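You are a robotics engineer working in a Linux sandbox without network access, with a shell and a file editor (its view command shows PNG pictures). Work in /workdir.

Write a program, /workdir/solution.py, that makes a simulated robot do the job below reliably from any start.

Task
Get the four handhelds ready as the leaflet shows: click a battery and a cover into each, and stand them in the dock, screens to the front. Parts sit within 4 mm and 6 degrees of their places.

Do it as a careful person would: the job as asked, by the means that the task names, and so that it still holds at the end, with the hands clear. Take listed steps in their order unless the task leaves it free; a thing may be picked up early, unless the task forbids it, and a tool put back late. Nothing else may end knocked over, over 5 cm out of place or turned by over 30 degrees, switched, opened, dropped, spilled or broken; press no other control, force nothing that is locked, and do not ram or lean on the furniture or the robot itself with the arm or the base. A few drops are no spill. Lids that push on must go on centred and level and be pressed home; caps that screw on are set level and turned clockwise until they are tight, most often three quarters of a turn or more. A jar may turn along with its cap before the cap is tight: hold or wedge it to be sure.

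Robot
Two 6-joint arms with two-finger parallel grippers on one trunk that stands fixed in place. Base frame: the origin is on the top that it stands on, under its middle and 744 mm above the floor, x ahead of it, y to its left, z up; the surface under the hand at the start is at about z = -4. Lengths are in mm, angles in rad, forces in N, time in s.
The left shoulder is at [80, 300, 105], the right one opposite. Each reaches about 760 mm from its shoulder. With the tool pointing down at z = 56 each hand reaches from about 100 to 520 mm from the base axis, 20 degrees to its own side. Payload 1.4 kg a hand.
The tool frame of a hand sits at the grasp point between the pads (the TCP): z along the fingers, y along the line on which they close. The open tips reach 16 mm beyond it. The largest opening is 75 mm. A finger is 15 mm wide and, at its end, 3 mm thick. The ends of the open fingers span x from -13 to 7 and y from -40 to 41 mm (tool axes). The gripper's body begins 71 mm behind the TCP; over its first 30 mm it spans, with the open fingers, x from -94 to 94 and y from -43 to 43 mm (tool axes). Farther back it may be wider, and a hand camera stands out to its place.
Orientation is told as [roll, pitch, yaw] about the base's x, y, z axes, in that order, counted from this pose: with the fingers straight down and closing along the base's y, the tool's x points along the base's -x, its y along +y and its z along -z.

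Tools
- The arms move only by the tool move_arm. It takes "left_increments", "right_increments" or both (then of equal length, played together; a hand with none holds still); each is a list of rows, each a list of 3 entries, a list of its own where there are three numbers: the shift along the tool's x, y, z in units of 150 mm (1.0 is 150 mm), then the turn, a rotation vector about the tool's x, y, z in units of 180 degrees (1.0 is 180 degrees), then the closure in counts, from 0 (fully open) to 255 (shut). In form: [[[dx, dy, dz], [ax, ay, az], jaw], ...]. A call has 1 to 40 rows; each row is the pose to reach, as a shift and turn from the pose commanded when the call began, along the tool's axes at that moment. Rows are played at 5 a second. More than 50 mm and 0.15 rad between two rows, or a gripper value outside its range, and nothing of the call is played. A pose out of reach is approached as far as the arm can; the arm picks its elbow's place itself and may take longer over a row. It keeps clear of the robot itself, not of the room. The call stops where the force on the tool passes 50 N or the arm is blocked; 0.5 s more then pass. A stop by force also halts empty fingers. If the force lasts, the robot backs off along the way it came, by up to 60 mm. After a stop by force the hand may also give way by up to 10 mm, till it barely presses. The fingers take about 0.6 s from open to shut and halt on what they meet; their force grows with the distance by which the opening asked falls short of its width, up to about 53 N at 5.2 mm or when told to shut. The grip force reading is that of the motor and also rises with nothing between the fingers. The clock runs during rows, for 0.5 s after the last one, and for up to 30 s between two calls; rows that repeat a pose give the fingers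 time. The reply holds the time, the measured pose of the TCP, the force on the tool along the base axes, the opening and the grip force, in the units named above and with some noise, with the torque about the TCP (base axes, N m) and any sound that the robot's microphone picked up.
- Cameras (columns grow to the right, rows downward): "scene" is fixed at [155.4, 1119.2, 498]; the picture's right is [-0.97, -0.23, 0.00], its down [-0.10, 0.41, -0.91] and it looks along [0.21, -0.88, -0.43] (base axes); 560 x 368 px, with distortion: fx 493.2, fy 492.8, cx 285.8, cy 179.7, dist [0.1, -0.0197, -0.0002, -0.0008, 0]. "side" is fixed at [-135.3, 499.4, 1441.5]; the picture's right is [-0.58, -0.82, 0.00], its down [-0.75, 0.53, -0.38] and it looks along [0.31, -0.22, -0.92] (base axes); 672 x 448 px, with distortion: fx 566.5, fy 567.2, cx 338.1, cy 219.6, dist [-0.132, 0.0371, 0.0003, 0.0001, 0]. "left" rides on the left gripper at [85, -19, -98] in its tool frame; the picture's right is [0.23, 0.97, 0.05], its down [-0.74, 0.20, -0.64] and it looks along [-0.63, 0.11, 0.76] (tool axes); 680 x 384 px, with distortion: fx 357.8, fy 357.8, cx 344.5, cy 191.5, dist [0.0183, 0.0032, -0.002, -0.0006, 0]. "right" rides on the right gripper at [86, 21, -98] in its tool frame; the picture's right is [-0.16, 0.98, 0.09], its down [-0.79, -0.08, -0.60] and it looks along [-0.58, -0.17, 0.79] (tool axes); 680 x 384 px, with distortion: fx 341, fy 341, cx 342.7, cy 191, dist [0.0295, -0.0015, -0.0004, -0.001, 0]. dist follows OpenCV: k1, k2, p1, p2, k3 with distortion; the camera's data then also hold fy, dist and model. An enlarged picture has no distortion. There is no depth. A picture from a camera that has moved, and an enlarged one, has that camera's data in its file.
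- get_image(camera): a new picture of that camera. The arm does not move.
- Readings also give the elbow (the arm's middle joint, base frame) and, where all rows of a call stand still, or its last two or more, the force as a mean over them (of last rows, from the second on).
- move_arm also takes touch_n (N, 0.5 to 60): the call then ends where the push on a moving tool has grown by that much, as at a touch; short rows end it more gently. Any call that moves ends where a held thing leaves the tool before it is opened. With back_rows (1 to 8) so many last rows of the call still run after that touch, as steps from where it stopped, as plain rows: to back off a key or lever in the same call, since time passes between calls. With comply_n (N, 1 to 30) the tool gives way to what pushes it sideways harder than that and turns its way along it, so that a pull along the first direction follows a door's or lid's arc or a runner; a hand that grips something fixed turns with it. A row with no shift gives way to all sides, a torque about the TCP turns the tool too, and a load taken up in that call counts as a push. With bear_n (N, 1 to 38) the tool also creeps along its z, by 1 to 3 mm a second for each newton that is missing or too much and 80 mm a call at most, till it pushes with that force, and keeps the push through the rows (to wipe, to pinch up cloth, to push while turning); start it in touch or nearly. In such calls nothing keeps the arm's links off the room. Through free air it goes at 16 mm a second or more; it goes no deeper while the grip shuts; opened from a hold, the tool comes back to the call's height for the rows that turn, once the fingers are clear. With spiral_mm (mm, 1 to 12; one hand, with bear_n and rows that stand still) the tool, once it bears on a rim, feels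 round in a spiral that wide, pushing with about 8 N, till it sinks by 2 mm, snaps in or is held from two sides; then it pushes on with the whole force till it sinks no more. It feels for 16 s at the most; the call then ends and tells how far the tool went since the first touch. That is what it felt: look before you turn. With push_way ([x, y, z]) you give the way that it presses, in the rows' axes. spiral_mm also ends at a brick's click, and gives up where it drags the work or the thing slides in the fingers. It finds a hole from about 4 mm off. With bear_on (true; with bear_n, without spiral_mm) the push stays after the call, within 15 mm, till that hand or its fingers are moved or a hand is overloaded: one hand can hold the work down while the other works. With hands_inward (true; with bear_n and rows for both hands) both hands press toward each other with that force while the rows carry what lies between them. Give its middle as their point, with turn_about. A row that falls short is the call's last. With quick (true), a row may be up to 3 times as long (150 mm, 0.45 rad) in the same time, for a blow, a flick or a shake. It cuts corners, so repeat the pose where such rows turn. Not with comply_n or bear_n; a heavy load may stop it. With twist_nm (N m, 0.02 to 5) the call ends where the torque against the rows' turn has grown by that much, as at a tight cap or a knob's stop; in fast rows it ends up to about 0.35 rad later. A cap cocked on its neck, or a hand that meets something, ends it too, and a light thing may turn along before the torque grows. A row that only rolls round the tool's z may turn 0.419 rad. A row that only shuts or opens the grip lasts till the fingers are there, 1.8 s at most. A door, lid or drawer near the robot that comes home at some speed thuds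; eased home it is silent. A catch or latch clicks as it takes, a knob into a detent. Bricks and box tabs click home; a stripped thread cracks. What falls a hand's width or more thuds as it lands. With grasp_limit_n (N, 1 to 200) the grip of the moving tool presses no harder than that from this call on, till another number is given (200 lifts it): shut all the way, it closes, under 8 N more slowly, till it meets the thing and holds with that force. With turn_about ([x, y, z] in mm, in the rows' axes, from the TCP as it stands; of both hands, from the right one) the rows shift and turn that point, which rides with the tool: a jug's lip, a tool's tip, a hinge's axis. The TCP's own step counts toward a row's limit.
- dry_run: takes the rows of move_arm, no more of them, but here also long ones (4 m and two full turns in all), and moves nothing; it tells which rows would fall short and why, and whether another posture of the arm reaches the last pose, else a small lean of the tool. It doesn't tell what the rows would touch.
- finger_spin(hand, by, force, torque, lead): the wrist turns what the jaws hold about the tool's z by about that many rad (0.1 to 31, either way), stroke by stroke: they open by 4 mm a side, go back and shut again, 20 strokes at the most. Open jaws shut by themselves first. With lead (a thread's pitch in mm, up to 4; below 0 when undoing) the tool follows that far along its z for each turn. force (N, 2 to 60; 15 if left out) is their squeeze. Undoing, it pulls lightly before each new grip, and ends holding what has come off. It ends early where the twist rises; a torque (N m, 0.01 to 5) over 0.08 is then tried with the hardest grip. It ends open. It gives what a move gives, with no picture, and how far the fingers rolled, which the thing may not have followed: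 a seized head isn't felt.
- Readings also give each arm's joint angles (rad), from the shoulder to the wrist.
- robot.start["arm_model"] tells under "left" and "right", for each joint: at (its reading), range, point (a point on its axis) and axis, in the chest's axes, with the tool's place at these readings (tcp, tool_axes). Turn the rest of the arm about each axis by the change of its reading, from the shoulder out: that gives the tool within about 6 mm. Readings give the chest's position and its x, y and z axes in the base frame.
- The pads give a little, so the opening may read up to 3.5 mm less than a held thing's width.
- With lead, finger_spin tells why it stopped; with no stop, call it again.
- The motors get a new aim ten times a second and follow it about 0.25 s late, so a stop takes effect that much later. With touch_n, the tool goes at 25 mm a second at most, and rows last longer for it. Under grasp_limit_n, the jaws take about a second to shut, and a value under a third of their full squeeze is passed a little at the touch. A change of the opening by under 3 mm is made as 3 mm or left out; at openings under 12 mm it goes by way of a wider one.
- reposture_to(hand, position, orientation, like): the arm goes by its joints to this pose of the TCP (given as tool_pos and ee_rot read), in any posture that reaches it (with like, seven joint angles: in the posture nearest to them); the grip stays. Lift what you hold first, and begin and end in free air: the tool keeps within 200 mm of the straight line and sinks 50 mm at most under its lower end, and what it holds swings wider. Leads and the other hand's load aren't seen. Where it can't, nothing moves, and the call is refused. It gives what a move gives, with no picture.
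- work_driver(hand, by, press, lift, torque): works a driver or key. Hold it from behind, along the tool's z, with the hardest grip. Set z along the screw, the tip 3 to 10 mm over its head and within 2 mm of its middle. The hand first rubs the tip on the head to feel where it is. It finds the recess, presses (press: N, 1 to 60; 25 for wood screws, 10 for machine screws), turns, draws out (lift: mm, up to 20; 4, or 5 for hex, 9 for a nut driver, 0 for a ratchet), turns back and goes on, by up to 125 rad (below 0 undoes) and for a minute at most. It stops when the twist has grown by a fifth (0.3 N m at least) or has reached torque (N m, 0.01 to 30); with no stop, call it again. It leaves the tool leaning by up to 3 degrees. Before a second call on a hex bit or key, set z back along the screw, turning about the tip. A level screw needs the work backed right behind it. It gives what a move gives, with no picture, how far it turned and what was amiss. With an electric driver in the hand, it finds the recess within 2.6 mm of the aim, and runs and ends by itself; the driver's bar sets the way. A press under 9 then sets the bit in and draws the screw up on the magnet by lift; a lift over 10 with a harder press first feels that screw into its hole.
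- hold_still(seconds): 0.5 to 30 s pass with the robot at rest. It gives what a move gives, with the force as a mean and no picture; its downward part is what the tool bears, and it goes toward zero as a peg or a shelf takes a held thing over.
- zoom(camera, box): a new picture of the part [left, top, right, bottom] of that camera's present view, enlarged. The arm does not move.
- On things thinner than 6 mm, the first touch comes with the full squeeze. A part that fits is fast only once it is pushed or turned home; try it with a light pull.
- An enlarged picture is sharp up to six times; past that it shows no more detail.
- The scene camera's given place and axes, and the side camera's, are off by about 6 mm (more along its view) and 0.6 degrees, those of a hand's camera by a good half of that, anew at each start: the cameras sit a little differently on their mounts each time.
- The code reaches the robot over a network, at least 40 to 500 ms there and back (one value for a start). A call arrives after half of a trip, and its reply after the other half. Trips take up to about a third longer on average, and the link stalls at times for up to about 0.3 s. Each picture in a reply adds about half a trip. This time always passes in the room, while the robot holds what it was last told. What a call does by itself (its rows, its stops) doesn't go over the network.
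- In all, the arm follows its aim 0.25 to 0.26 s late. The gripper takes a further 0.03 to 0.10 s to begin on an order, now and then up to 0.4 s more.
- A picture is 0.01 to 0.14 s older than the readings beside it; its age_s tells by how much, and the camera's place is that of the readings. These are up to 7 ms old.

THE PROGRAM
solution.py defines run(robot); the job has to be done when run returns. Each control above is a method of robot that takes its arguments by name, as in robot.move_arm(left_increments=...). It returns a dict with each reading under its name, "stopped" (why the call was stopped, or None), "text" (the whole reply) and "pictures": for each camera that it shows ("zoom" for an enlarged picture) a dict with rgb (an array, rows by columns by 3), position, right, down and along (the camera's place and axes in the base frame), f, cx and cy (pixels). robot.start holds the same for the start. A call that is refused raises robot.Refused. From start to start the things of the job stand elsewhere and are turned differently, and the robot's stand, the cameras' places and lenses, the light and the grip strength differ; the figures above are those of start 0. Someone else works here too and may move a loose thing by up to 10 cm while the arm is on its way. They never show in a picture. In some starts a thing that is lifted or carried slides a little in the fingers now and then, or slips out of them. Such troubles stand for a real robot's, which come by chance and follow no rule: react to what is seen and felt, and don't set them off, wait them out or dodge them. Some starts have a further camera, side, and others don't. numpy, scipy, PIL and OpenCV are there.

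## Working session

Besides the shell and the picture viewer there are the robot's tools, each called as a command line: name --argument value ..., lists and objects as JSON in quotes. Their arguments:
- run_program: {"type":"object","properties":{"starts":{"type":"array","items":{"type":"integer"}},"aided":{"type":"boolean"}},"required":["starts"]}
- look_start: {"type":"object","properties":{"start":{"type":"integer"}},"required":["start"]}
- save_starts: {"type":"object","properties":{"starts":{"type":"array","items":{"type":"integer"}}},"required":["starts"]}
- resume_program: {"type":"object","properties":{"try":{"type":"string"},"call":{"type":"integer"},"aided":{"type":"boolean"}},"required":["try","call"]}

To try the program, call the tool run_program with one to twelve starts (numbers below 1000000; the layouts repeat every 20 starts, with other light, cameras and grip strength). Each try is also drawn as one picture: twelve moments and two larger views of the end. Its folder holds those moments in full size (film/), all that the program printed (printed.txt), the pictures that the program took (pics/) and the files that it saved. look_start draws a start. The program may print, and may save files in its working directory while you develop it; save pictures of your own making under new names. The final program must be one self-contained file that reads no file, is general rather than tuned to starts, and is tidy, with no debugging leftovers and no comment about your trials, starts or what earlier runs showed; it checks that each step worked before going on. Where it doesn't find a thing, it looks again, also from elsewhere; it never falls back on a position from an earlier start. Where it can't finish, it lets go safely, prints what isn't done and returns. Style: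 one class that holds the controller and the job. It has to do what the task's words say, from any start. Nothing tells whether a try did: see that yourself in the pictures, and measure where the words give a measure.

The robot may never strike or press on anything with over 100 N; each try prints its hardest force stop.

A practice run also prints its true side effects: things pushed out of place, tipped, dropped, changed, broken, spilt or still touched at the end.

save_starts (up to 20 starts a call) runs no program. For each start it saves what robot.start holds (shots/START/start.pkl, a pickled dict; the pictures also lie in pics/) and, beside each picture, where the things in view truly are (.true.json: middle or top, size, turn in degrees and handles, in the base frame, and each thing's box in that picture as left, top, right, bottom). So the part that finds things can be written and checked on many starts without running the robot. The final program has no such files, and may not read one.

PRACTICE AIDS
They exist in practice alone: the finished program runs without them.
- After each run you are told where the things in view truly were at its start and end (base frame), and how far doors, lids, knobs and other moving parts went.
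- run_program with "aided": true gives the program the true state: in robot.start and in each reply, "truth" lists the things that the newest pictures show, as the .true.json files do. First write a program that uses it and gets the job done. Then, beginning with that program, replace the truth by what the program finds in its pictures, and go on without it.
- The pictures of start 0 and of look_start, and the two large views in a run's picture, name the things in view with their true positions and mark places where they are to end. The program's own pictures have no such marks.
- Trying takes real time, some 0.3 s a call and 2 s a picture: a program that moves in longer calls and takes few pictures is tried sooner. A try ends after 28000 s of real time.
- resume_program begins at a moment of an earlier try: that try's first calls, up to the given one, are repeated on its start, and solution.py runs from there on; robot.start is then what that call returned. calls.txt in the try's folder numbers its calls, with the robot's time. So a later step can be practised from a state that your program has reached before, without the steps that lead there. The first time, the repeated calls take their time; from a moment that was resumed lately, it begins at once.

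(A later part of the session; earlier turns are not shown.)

```bash
cd /workdir && sed -n 1,520p solution.py
```

```text
"""Click a battery and a cover into each of four handhelds and stand them in their dock.

The hand cameras fit edge models of the things to their pictures. One Kalman filter takes all
these fits, and so learns where the things are and how far each arm truly is from its readings.
Each move is chosen afresh from that belief. A step that doesn't check out raises RuntimeError,
after which the job is taken up again from whatever state it is in.
"""
import contextlib
import itertools
import math
from types import SimpleNamespace

import cv2
import numpy as np
from scipy import fft, linalg, ndimage
from scipy.optimize import linear_sum_assignment
from scipy.spatial import ConvexHull
from scipy.spatial.distance import cdist
from scipy.spatial.transform import Rotation

EYE = np.eye(3)
DOWN = np.diag([-1.0, 1.0, -1.0, 1.0])  # the tool pointing down, closing along y


# ---------------------------------------------------------------- poses (4 x 4, mm)

def shift(x=0.0, y=0.0, z=0.0):
    pose = np.eye(4)
    pose[:3, 3] = x, y, z
    return pose


def turn(x=0.0, y=0.0, z=0.0):
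    """The turn by a rotation vector in degrees."""
    return nudge((0.0, 0.0, 0.0, math.radians(x), math.radians(y), math.radians(z)))


def nudge(v):
    """The pose of a shift (mm) and a rotation vector (rad)."""
    pose = np.eye(4)
    pose[:3, :3] = cv2.Rodrigues(np.array(v[3:6], float))[0]
    pose[:3, 3] = v[:3]
    return pose


def lying(x, y, z, yaw):
    return shift(x, y, z) @ turn(z=yaw)


def inverse(pose):
    out = np.eye(4)
    out[:3, :3] = pose[:3, :3].T
    out[:3, 3] = -pose[:3, :3].T @ pose[:3, 3]
    return out


def scaled(pose, factor):
    out = pose.copy()
    out[:3, 3] *= factor
    return out


def apply(pose, points):
    return np.asarray(points, float) @ pose[:3, :3].T + pose[:3, 3]


def rotvec(m):
    v = 0.5 * np.array([m[2, 1] - m[1, 2], m[0, 2] - m[2, 0], m[1, 0] - m[0, 1]])
    sine, cosine = math.sqrt(v @ v), 0.5 * (m[0, 0] + m[1, 1] + m[2, 2] - 1)
    if cosine < -0.9:
        return Rotation.from_matrix(m[:3, :3]).as_rotvec()
    return v if sine < 1e-9 else v * (math.atan2(sine, cosine) / sine)


def between(a, b):
    """The nudge that leads from pose a to pose b, in the axes of a."""
    step = inverse(a) @ b
    return np.concatenate([step[:3, 3], rotvec(step)])


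def gap(a, b):
    """Distance (mm) and angle (degrees) between two poses."""
    v = between(a, b)
    return np.linalg.norm(v[:3]), math.degrees(np.linalg.norm(v[3:]))


def lean(pose):
    """Degrees between the z of a pose and the vertical."""
    return math.degrees(math.acos(np.clip(pose[2, 2], -1, 1)))


def sideways(pose):
    return abs(pose[2, 0]) > 0.75


def adjoint(pose):
    """The matrix that takes a nudge of a pose to the same motion about the outer frame."""
    out = np.kron(np.eye(2), pose[:3, :3])
    out[:3, 3:] = np.cross(pose[:3, 3], pose[:3, :3].T).T
    return out


def spread(mm, degrees):
    """Standard deviations for a nudge."""
    return np.concatenate([np.ones(3) * mm, np.ones(3) * np.radians(degrees)])


# ---------------------------------------------------------------- kinematics

JOINTS = [0, 1, 3, 4, 5, 6]  # the third reading belongs to no joint
SQUARE = np.array([0, 0, np.pi / 2, np.pi / 2, np.pi / 2, 0])  # upper arm up, tool down


def make_arm(model, chest):
    """An arm of a yaw joint, three parallel joints, a side tilt and a roll, told from its foot."""
    points, axes = np.array(model["point"], float)[JOINTS] + chest, np.array(model["axis"], float)[JOINTS]
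    foot = points[0] * (1, 1, 0)
    arm = SimpleNamespace(foot=shift(*foot), points=points - foot, axes=axes / np.linalg.norm(axes, axis=1)[:, None],
                          at=np.array(model["at"], float)[JOINTS], limits=np.array(model["range"], float)[JOINTS],
                          tool=shift(*(np.array(model["tcp"]) + chest - foot)))
    arm.tool[:3, :3] = Rotation.from_matrix(np.array(model["tool_axes"]).T).as_matrix()
    arm.tool, arm.points, arm.axes = chain(arm, SQUARE)
    arm.at, p = SQUARE, arm.points
    arm.sense = np.sign([arm.axes[0, 2], arm.axes[4, 0], arm.axes[5, 2]])
    arm.wrist = apply(inverse(arm.tool), [p[5, 0], p[5, 1], p[4, 2]])
    arm.shoulder = p[1, [0, 2]]
    arm.upper = p[2, 2] - p[1, 2]
    arm.fore = math.hypot(p[3, 0] - p[2, 0], p[3, 2] - p[2, 2])
    arm.crook = math.atan2(p[3, 2] - p[2, 2], p[3, 0] - p[2, 0])
    arm.neck = p[3, 2] - p[4, 2]
    return arm


def chain(arm, q):
    """The tool's pose, and a point and the direction of each joint's axis."""
    rot, pos = np.eye(3), np.zeros(3)
    points, axes = np.empty((6, 3)), np.empty((6, 3))
    for i in range(6):
        points[i], axes[i] = rot @ arm.points[i] + pos, rot @ arm.axes[i]
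        rot = rot @ cv2.Rodrigues(arm.axes[i] * (q[i] - arm.at[i]))[0]
        pos = points[i] - rot @ arm.points[i]
    pose = shift(*pos)
    pose[:3, :3] = rot
    return pose @ arm.tool, points, axes


def posture_of(arm, pose):
    """A pose as the wrist's bearing, radius and height, and the tool's pitch, tilt and roll."""
    x, y, height = apply(pose, arm.wrist)
    bearing = math.atan2(y, x)
    c, s = math.cos(bearing), math.sin(bearing)
    m = np.array([[c, s, 0], [-s, c, 0], [0, 0, 1]]) @ pose[:3, :3] @ DOWN[:3, :3]
    return np.array([bearing, math.hypot(x, y), height, math.atan2(m[0, 2], m[2, 2]),
                     -math.asin(max(-1.0, min(1.0, m[1, 2]))), math.atan2(m[1, 0], m[1, 1])])


def pose_of(arm, posture):
    bearing, _, _, pitch, tilt, roll = np.degrees(posture)
    return (turn(z=bearing) @ shift(posture[1], 0, posture[2]) @ turn(y=pitch) @ turn(x=tilt) @ turn(z=roll)
            @ DOWN @ shift(*-arm.wrist))


def joints_of(arm, pose):
    """The joint angles of a pose, limits aside; a pose that is too far away stretches the arm."""
    bearing, radius, height, pitch, tilt, roll = posture_of(arm, pose)
    out = radius + arm.neck * math.sin(pitch) - arm.shoulder[0]
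    up = height + arm.neck * math.cos(pitch) - arm.shoulder[1]
    cosine = (out ** 2 + up ** 2 - arm.upper ** 2 - arm.fore ** 2) / (2 * arm.upper * arm.fore)
    bend = math.acos(max(-1.0, min(1.0, cosine)))
    first = math.atan2(out, up) - math.atan2(arm.fore * math.sin(bend), arm.upper + arm.fore * math.cos(bend))
    second = bend + arm.crook
    return np.array([bearing * arm.sense[0], first, second, pitch + np.pi - first - second,
                     np.pi / 2 + tilt * arm.sense[1], roll * arm.sense[2]])


def slack(arm, q):
    """Degrees that the joint nearest to its end has left; below 0 out of reach."""
    return math.degrees(min((q - arm.limits[:, 0]).min(), (arm.limits[:, 1] - q).min(), q[2] - arm.crook - 0.25))


# ---------------------------------------------------------------- shapes

# Tints, as shares of red, green, blue and saturation: what grows towards the inside of an edge.
LIGHT = np.array([0.33, 0.34, 0.33, 0.0])
ORANGE = np.array([1.0, -0.4, -0.6, 0.0])
BLUE = np.array([-0.4, -0.6, 1.0, 0.0])
GOLD = np.array([0.5, 0.5, 0.0, 0.0])
GREEN = np.array([-0.5, 1.0, -0.2, 0.0])
SLATE = np.array([-0.15, -0.2, -0.2, -0.8])


def rectangle(x0, x1, y0, y1):
    return [(x0, y0), (x1, y0), (x1, y1), (x0, y1)]


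def disc(x, y, radius, corners=10):
    return [(x + radius * math.cos(a), y + radius * math.sin(a))
            for a in np.linspace(0, 2 * np.pi, corners, endpoint=False)]


def arrow(tail, neck, tip, shaft, barb):
    return [(-shaft, tail), (shaft, tail), (shaft, neck), (barb, neck), (0, tip), (-barb, neck), (-shaft, neck)]


def edge(a, b, face, flank, tint, rounding=0.0, weight=1.0, crease=0.0):
    """An edge between two faces. It counts by `weight` as an outline or as a printed line (no
    flank), and by `crease` where both faces show."""
    return np.r_[a, b, face, flank, tint, rounding, weight, crease]


def printed(frame, polygon, tint, weight=1.0, sides=None):
    """The edges of a polygon that is printed, anticlockwise, on the xy plane of a frame."""
    corners = apply(frame, [(x, y, 0) for x, y in polygon])
    return [edge(corners[i], corners[(i + 1) % len(corners)], frame[:3, 2], np.zeros(3), tint, weight=weight)
            for i in sides or range(len(corners))]


def box(frame, half, tint, rounding, top=1.0, upright=1.0, bottom=1.0, crease=0.0):
    """The edges of a box, with a weight for those at its top, sides and bottom."""
    half, rot, edges = np.array(half, float), frame[:3, :3], []
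    for along, first, second in ((0, 2, 1), (1, 2, 0), (2, 0, 1)):
        for s, t in itertools.product((1, -1), repeat=2):
            weight = upright if along == 2 else top if s > 0 else bottom
            middle, reach = (s * EYE[first] + t * EYE[second]) * half, EYE[along] * (half - rounding)
            edges.append(edge(apply(frame, middle - reach), apply(frame, middle + reach), s * rot[:, first],
                              t * rot[:, second], tint, rounding, weight, crease * (along != 2 and s > 0)))
    return [line for line in edges if line[-2:].any()]


def make_shape(step, edges, blocks=()):
    """Points along the edges of a thing, and the blocks (frame, half size) by which it hides things."""
    rows = []
    for line in edges:
        a, way = line[:3], line[3:6] - line[:3]
        length = np.linalg.norm(way)
        count = max(1, int(length / step))
        rows += [np.r_[a + way * (i + 0.8) / (count + 0.6), way / length, line[6:]] for i in range(count)]
    point, along, face, flank, tint, rest = np.split(np.array(rows), (3, 6, 9, 12, 16), axis=1)
    return SimpleNamespace(step=step, point=point, along=along, face=face, flank=flank, tint=tint,
                           rounding=rest[:, 0], weight=rest[:, 1], crease=rest[:, 2],
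                           blocks=[(frame, np.array(half, float)) for frame, half in blocks])


def facing(shape, eye):
    """The edge points that an eye sees: index, place, way to the inside and weight."""
    distance = np.linalg.norm(eye - shape.point, axis=1)
    ray = (eye - shape.point) / distance[:, None]
    on_face, on_flank = (shape.face * ray).sum(1), (shape.flank * ray).sum(1)
    flat = ~shape.flank.any(1)
    outline = ~flat & (on_face * on_flank < 0)
    weight = np.where(outline | flat & (on_face > 0.2), shape.weight,
                      shape.crease * (on_face > 0.1) * np.clip(1000 * on_flank / distance - 1, 0, 1))
    both = shape.face + shape.flank
    out = np.where(outline[:, None], np.cross(shape.along, ray), both)
    out *= (np.sign((out * both).sum(1)) / (np.linalg.norm(out, axis=1) + 1e-9))[:, None]
    inward = np.where(flat[:, None], np.cross(shape.face, shape.along),
                      np.where(outline[:, None], -out, -shape.flank))
    point = shape.point + shape.rounding[:, None] * (out - both)
    index = np.flatnonzero(weight > 0)
    index = index[~hidden(eye, point[index], shape.blocks, -0.7)]
    return index, point[index], inward[index], weight[index]


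def hidden(eye, points, blocks, margin):
    """Which points lie behind one of the blocks, grown by a margin."""
    out = np.zeros(len(points), bool)
    for frame, half in blocks:
        back = inverse(frame)
        start = apply(back, eye)
        ray = apply(back, points) - start + 1e-9
        a, b = (-half - margin - start) / ray, (half + margin - start) / ray
        enter, leave = np.minimum(a, b).max(1), np.maximum(a, b).min(1)
        out |= (enter < leave) & (enter < 1) & (leave > 0)
    return out


def make_pattern(tint, cell, yaws, layers):
    """How a face looks in one colour contrast, from polygons with their values: for each of several turns,
    grids of its area, its values and their squares."""
    half, grids = int(np.linalg.norm(layers[0][0], axis=1).max() / cell) + 1, {}
    for yaw in yaws:
        canvas = np.zeros((8 * half + 4, 8 * half + 4, 2), np.float32)
        for polygon, value in layers:
            corners = np.array(polygon) @ turn(z=yaw)[:2, :2].T * 4 / cell + 4 * half + 1.5
            cv2.fillPoly(canvas, [np.rint(corners).astype(np.int32)], (value, 1))
        ink, area = cv2.split(cv2.resize(canvas, None, fx=0.25, fy=0.25, interpolation=cv2.INTER_AREA))
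        grids[yaw] = np.array([area, ink, ink * ink])
    return SimpleNamespace(tint=tint, cell=cell, half=half, grids=grids)


def distances(points, frame, half):
    """How far points are from a box; below 0 inside it."""
    beyond = np.abs(apply(inverse(frame), points)) - half
    return np.linalg.norm(np.maximum(beyond, 0), axis=-1) + np.minimum(beyond.max(-1), 0)


def inside(point, boxes):
    return any(distances(point, frame, half) < 0 for frame, half in boxes)


def apart(a, b):
    """The least distance between two sets of balls."""
    return (cdist(a[:, :3], b[:, :3]) - a[:, 3:] - b[:, 3]).min()


# ---------------------------------------------------------------- the things, at their largest size
# x runs across a thing, y the way its arrow points, z out of its back; the dock's y is its rear.

ORIGIN = np.eye(4)
BATTERY_SEAT = shift(z=11.0)
COVER_SEAT = shift(z=16.5)
PITCH = 85
MOUTHS = [shift(PITCH * k, 1.3, 58.6) @ turn(x=-10) for k in (-1.5, -0.5, 0.5, 1.5)]
STANDING = shift(z=43) @ turn(z=180) @ turn(x=90)  # a handheld in a pocket, from the pocket's mouth
FACE_UP = turn(y=180)
FACES, SIDES = (ORIGIN, FACE_UP), (turn(y=90), turn(y=-90))
SCREEN, BUTTON = rectangle(-20.25, 20.25, -3.4, 58.2), rectangle(-9.55, 9.55, -16.8, -7.3)


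def make_kind(name, step, edges, solids, support, scores=(0.7, 0.8), blocks=None):
    """A kind of thing: its shape, the boxes that it fills, the support that a first sight of it needs,
    and the scores that a later and a first sight need."""
    solids = [(frame, np.array(half, float)) for frame, half in solids]
    return SimpleNamespace(name=name, shape=make_shape(step, edges, blocks or solids), solids=solids,
                           half=solids[0][1], support=support, scores=scores)


def battery_edges(frame, bottom):
    top = frame @ shift(z=7.1)
    edges = box(frame, (18.5, 27.5, 7), BLUE, 1.0, bottom=bottom)
    edges += printed(top, rectangle(-16.6, 16.6, -25.5, 15.25), GOLD)
    edges += printed(top, rectangle(-16.6, 16.6, 15.25, 25.3), -BLUE, 0.3, (1, 2, 3))
    edges += printed(top, arrow(-10.25, -0.1, 12.25, 3.9, 11.6), -GOLD)
    edges += printed(top, rectangle(-13, 7, -20.9, -18.8), -LIGHT, 0.5, (0, 2))
    edges += printed(top, rectangle(-13, 13, -16.25, -14.15), -LIGHT, 0.5, (0, 2))
    for x in (-8.6, 0, 8.6):
        edges += printed(top, rectangle(x - 3.4, x + 3.4, 16.75, 24.6), GOLD)
    return edges


def cover_edges(frame):
    return (box(frame, (24, 34, 5.45), SLATE, 1.15, bottom=0.4)
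            + box(frame, (24, 34, 5.2), LIGHT, 1.15, top=0, upright=0, bottom=0, crease=1))


def handheld_edges():
    edges = box(shift(z=6.45), (27, 75, 4.55), ORANGE, 1.1, bottom=0, upright=0.5, crease=0.2)
    edges += printed(shift(z=11.3), disc(0, 58.2, 5), -ORANGE)
    for yaw, a, b in ((0, 26, 75), (90, 74, 27), (180, 26, 75), (270, 74, 27)):
        edges += printed(turn(z=yaw) @ shift(y=-b) @ turn(x=90), rectangle(-a, a, 1.9, 11), ORANGE, 0.5, (0,))
    return edges


def front_edges():
    face = FACE_UP @ shift(z=11.2)
    edges = box(FACE_UP @ shift(z=4.55), (27, 75, 6.45), SLATE, 2.0, top=0.5, upright=0.5, bottom=0)
    edges += printed(face, SCREEN, BLUE + 0.5 * LIGHT, 0.7) + printed(face, BUTTON, GOLD, 2.0)
    for top in (-20.5, -32.3, -44.1, -55.9):
        edges += printed(face, rectangle(-20, 20, top - 9.4, top), LIGHT, 0.6)
    return edges


def rim_edges(frame, a, b, tint, rounding, weight, crease):
    """The rim of a hollow with the half sizes a and b."""
    sides = [(frame @ turn(z=yaw), *half) for yaw, half in zip((0, 90, 180, 270), [(a, b), (b, a)] * 2)]
    return [edge(apply(side, (-c, -d, 0)), apply(side, (c, -d, 0)), side[:3, 2], side[:3, 1], tint, rounding,
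                 weight, crease) for side, c, d in sides]


def bay_edges():
    edges = rim_edges(shift(z=11), 18.8, 28.1, ORANGE, 1.1, 1.0, 0.2)
    edges += printed(shift(z=4.3), arrow(-10.9, -0.3, 13.15, 4.5, 12.9), LIGHT)
    for x in (-9.3, 0, 9.3):
        edges += printed(shift(z=4.3), rectangle(x - 3.7, x + 3.7, 17.7, 26.05), GOLD)
    return edges


def make_dock():
    edges, blocks = box(shift(z=11), (180, 50, 11), -LIGHT, 2.5, bottom=0.5), [(shift(z=11), (179, 49, 10.5))]
    for mouth in MOUTHS:
        edges += box(mouth @ shift(z=-17), (35, 18, 17), -LIGHT, 2.3, bottom=0)
        edges += rim_edges(mouth, 28.2, 12.2, LIGHT, 1.5, 0.7, 0.4)
        edges += printed(shift(z=22.9), disc(mouth[0, 3], -38.4, 2.35, 6), GREEN, 3)
        for side in (1, -1):
            blocks += [(mouth @ shift(0, 15 * side, -22), (35, 2.5, 21.5)),
                       (mouth @ shift(32 * side, 0, -22), (2.5, 18, 21.5))]
    solids = [(shift(z=11), (180, 50, 11))] + [(mouth @ shift(z=-20), (35, 18, 20)) for mouth in MOUTHS]
    return make_kind("dock", 4.0, edges, solids, 90, (0.52, 0.67), blocks)


BODY = (ORIGIN, (27, 75, 11))
UNDERSIDE = printed(FACE_UP @ shift(z=6.7), rectangle(-18.3, 18.3, -27.3, 27.3), BLUE, 0.8)
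BATTERY = make_kind("battery", 2.5, battery_edges(ORIGIN, 0.3) + UNDERSIDE, [(ORIGIN, (18.5, 27.5, 7))], 45)
COVER = make_kind("cover", 2.5, cover_edges(ORIGIN), [(ORIGIN, (24, 34, 5.5))], 28, (0.72, 0.86))
EMPTY = make_kind("handheld without battery", 3.0, handheld_edges() + bay_edges(), [BODY], 55, (0.7, 0.8),
                  [(shift(z=-4), (27, 75, 7))] + [(shift(k * 23.15, 0, 7), (3.85, 75, 4)) for k in (1, -1)]
                  + [(shift(0, k * 51.65, 7), (27, 23.35, 4)) for k in (1, -1)])
LOADED = make_kind("handheld with battery", 3.0, handheld_edges() + battery_edges(BATTERY_SEAT, 0),
                   [BODY, (BATTERY_SEAT, BATTERY.half)], 55)
CLOSED = make_kind("handheld with cover", 3.0, handheld_edges() + front_edges() + cover_edges(COVER_SEAT),
                   [BODY, (COVER_SEAT, COVER.half)], 55)
DOCK = make_dock()
HANDHELDS = (EMPTY, LOADED, CLOSED)

# What to search a picture for: a pattern, its height over the floor, and what it may turn out to be.
SEARCHES = [
    (make_pattern(-LIGHT, 6, range(-135, -44, 3),
                  [(rectangle(-200, 200, -70, 80), 0), (rectangle(-180, 180, -58, 55), 1)]),
     (14,), 1, [(DOCK, shift(x, y, -18)) for x in range(-60, 61, 15) for y in (-10, 10)]),
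    (make_pattern(ORANGE, 3, range(0, 180, 6),
                  [(rectangle(-35, 35, -85, 85), 0), (rectangle(-27, 27, -75, 75), 1),
                   (rectangle(-20, 20, -29, 29), 0)]),
     (22,), 5, [(kind, lying(0, 0, -11, yaw)) for kind in HANDHELDS for yaw in (0, 180)]),
    (make_pattern(GOLD, 2, range(0, 360, 12),
                  [(rectangle(-23, 23, -32, 32), 0), (rectangle(-17, 17, -26, 15), 1),
                   (arrow(-10.5, 0, 12.5, 4, 12), 0.1), (rectangle(-12.5, 12.5, 17, 25), 0.6),
                   (rectangle(-13, 11, -21, -14.5), 0.5)]),
     (14, 38), 6, [(BATTERY, shift(z=-7))]),
    (make_pattern(-LIGHT, 3, range(0, 180, 10), [(rectangle(-35, 35, -45, 45), 0), (rectangle(-26, 26, -36, 36), 1)]),
     (5.5, 30), 8, [(COVER, ORIGIN)]),
]
# The same for things that have fallen on another face.
FALLEN = [
    (make_pattern(GOLD, 3, range(0, 360, 8),
                  [(rectangle(-27, 27, -75, 75), 0), (SCREEN, 0.15), (BUTTON, 1), (rectangle(-20, 20, -65, -20), 0.8)]),
     (33, 55), 3, [(CLOSED, shift(z=-11) @ FACE_UP)]),
    (make_pattern(ORANGE, 3, range(0, 180, 4), [(rectangle(-15, 15, -85, 85), 0), (rectangle(-5, 5, -75, 75), 1)]),
     (54,), 3, [(CLOSED, lying(0, 0, -27, yaw) @ side @ shift(z=-6.5)) for side in SIDES for yaw in (0, 180)]),
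    (make_pattern(BLUE, 2, range(0, 180, 10), [(rectangle(-14, 14, -35, 35), 0), (rectangle(-7, 7, -27, 27), 1)]),
     (37,), 3, [(BATTERY, lying(0, 0, -18.5, yaw) @ side) for side in SIDES for yaw in (0, 180)]),
    (make_pattern(BLUE, 2, range(0, 180, 10), [(rectangle(-26, 26, -35, 35), 0), (rectangle(-18, 18, -27, 27), 1)]),
     (14, 38), 3, [(BATTERY, shift(z=-7) @ face) for face in (*FACES, turn(z=180))]),
]


# ---------------------------------------------------------------- the hand (y from a finger's pad outward)

FINGER = [(-40, 1.25, -22.5), (-8.1, -0.15, 14.7), (3.65, 0.2, 16.45), (4.5, 2.8, 16.6), (4.7, 7.6, -11.3),
          (4.85, 16.85, -33.7)]
FINGER_HULLS = (FINGER[:5] + [(5, 0, -22)],
                [FINGER[0], FINGER[4], (5, 0, -11), (5, 24, -44), (5, 28, -56), (5, 28, -75), (5, 0, -75),
                 (-90, 1, -58), (-90, 1, -75)])
FINGER_BALLS = np.array([(-6.5, 1.5, 13.4, 1.5), (3, 1.5, 15, 1.5)] + [
    (x, radius, z, radius) for z, radius, back, count in (
        (7, 2.2, -12, 2), (0, 2.8, -18, 3), (-12, 4, -27, 3), (-25, 6.5, -36, 3), (-40, 10, -47, 3),
        (-60, 13.5, -80, 4)) for x in np.linspace(back, 5 - radius, count)])
PALM_BALLS = [(x, y, -85, 18) for x in (-80, -44, -8) for y in (-29, 0, 29)] + [
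    (-44, 0, -120, 34), (-44, 0, -150, 36), (-44, 0, -185, 38), (5, 0, -125, 16), (30, 0, -122, 16), (55, 0, -118, 16)]
# Points along the forearm and the upper arm, as shares of the joints' places.
LINKS = np.r_[np.linspace(*np.eye(6)[[3, 2]], 6), np.linspace(*np.eye(6)[[2, 1]], 6)[1:4]]
LATTICE = np.array(list(itertools.product((-1, 0, 1), (-1, -0.5, 0, 0.5, 1), (-1, 1))))
# The boxes that the robot's trunk and the feet of its arms fill.
FIXTURES = [(shift(z=15), (58, 58, 20)), (shift(z=30), (42, 42, 30)), (shift(z=55), (32, 32, 60)),
            (shift(-65, 0, 350), (85, 22, 250))] + [
    solid for y in (300, -300) for solid in ((shift(67, y, 70), (48, 45, 75)), (shift(60, y, 0), (52, 102, 10)))]


def on_finger(points, side, opening):
    """Points of a finger in the tool's axes."""
    points = np.array(points, float)
    points[:, 1] = side * (points[:, 1] + opening / 2)
    return points


def finger_shape(opening, eye):
    """The outline of both fingers as the hand's camera sees it."""
    edges = []
    for side in (1, -1):
        corners = on_finger(FINGER[0 if opening / 2 - side * eye[1] > 6 else 2:], side, opening)[::-side]
        edges += [edge(a, b, (0.66, 0, -0.75), np.zeros(3), -LIGHT, weight=3 if np.linalg.norm(a - b) < 5 else 1)
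                  for a, b in zip(corners, corners[1:])]
    return make_shape(1.0, edges)


# ---------------------------------------------------------------- grasps

def make_grasp(kind, frame, tilt, price, reach=(4, 0, 16.5)):
    """A grasp that brings the tool's point `reach` to the origin of a frame on a thing. The fingers
    come down the frame's z and close along its y; `tilt` leans the hand towards its camera."""
    return SimpleNamespace(frame=frame, hold=turn(y=-tilt) @ DOWN @ shift(*np.negative(reach)), price=price,
                           width=2 * np.abs(frame[:3, 1]) @ kind.half)


def squared(held):
    """The nearest pose in the tool's axes in which a thing sits square and centred between the pads."""
    across = held[:3, :3] @ np.rint(held[1, :3])
    held = nudge((0, 0, 0, *np.cross(across, EYE[1]))) @ held
    return shift(y=-held[1, 3]) @ held


BATTERY.grasps, COVER.grasps = (
    [make_grasp(kind, face @ lying(0, 0, -3, yaw) @ shift(-5), tilt, price + (yaw % 180 == 0) * across)
     for face in FACES for yaw in (0, 90, 180, 270) for tilt, price in ((0, 0), (-10, 1), (10, 1), (20, 4))]
    for kind, across in ((BATTERY, 0.5), (COVER, 1.5)))
CLOSED.grasps = [make_grasp(CLOSED, face @ lying(0, y, -4.5, yaw) @ shift(-5), tilt, price + (abs(tilt) + abs(y)) / 15)
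                 for face, ys, price in ((ORIGIN, (0, -18, -36), 0), (FACE_UP, (0,), 25))
                 for yaw in (90, 270) for y in ys for tilt in (0, -12, 15, 30)]
CLOSED.grasps += [make_grasp(CLOSED, FACE_UP @ lying(0, y, 1, 90), tilt, price + abs(y - 36) / 10, (-2, 0, 5))
                  for y in (48, 36) for tilt, price in ((-35, 0), (-20, 1.5), (-45, 0.5))]
BATTERY.side_grasps = [make_grasp(BATTERY, side @ lying(0, 0, 4, yaw) @ shift(-5), tilt, 0)
                       for side in SIDES for yaw in (0, 90, 180, 270) for tilt in (0, -20, 20)]
CLOSED.side_grasps = [make_grasp(CLOSED, side @ lying(0, y, 12, yaw) @ shift(-5), tilt, abs(tilt) / 15 + (y < 0))
                      for side in SIDES for yaw in (90, 270) for y in (52, -52) for tilt in (0, 20)]
COVER.side_grasps = []
PRESSES = {kind.name: [make_grasp(kind, lying(0, 0, kind.half[2], yaw), tilt, tilt / 10)
                       for yaw in (0, 90, 180, 270) for tilt in (0, 12)] for kind in (BATTERY, COVER)}

STAGES = (SimpleNamespace(part=BATTERY, before=EMPTY, after=LOADED, seat=BATTERY_SEAT, yaws=(0,)),
          SimpleNamespace(part=COVER, before=LOADED, after=CLOSED, seat=COVER_SEAT, yaws=(0, 180)))
ON_SEAT = (2.5, 11, 6)  # the misfit up to which a part can be pressed home


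def least(table):
    """The index of a table's least effort."""
    if not np.isfinite(table).any():
        raise RuntimeError("neither hand reaches")
    return np.unravel_index(table.argmin(), table.shape)


# ---------------------------------------------------------------- pictures (poses in the camera's axes)
```

```bash
cd /workdir && ls runs/031_start115 runs/031_start115/film | head -40; cat runs/031_start115/printed.txt | tail -20; cat runs/031_start125/printed.txt | tail
```

```text
runs/031_start115:
calls.txt
film
film.png
pics
printed.txt
solution.py

runs/031_start115/film:
00_0s.png
01_23s.png
02_56s.png
03_106s.png
04_134s.png
05_168s.png
06_244s.png
07_301s.png
08_372s.png
09_459s.png
10_629s.png
11_715s.png
Setback: the left arm has no free way.
Setback: the left arm has no free way.
Setback: the left arm has no free way.
Setback: the left arm has no free way.
All four handhelds stand in the dock.
Setback: a battery is no longer at its place.
All four handhelds stand in the dock.
```

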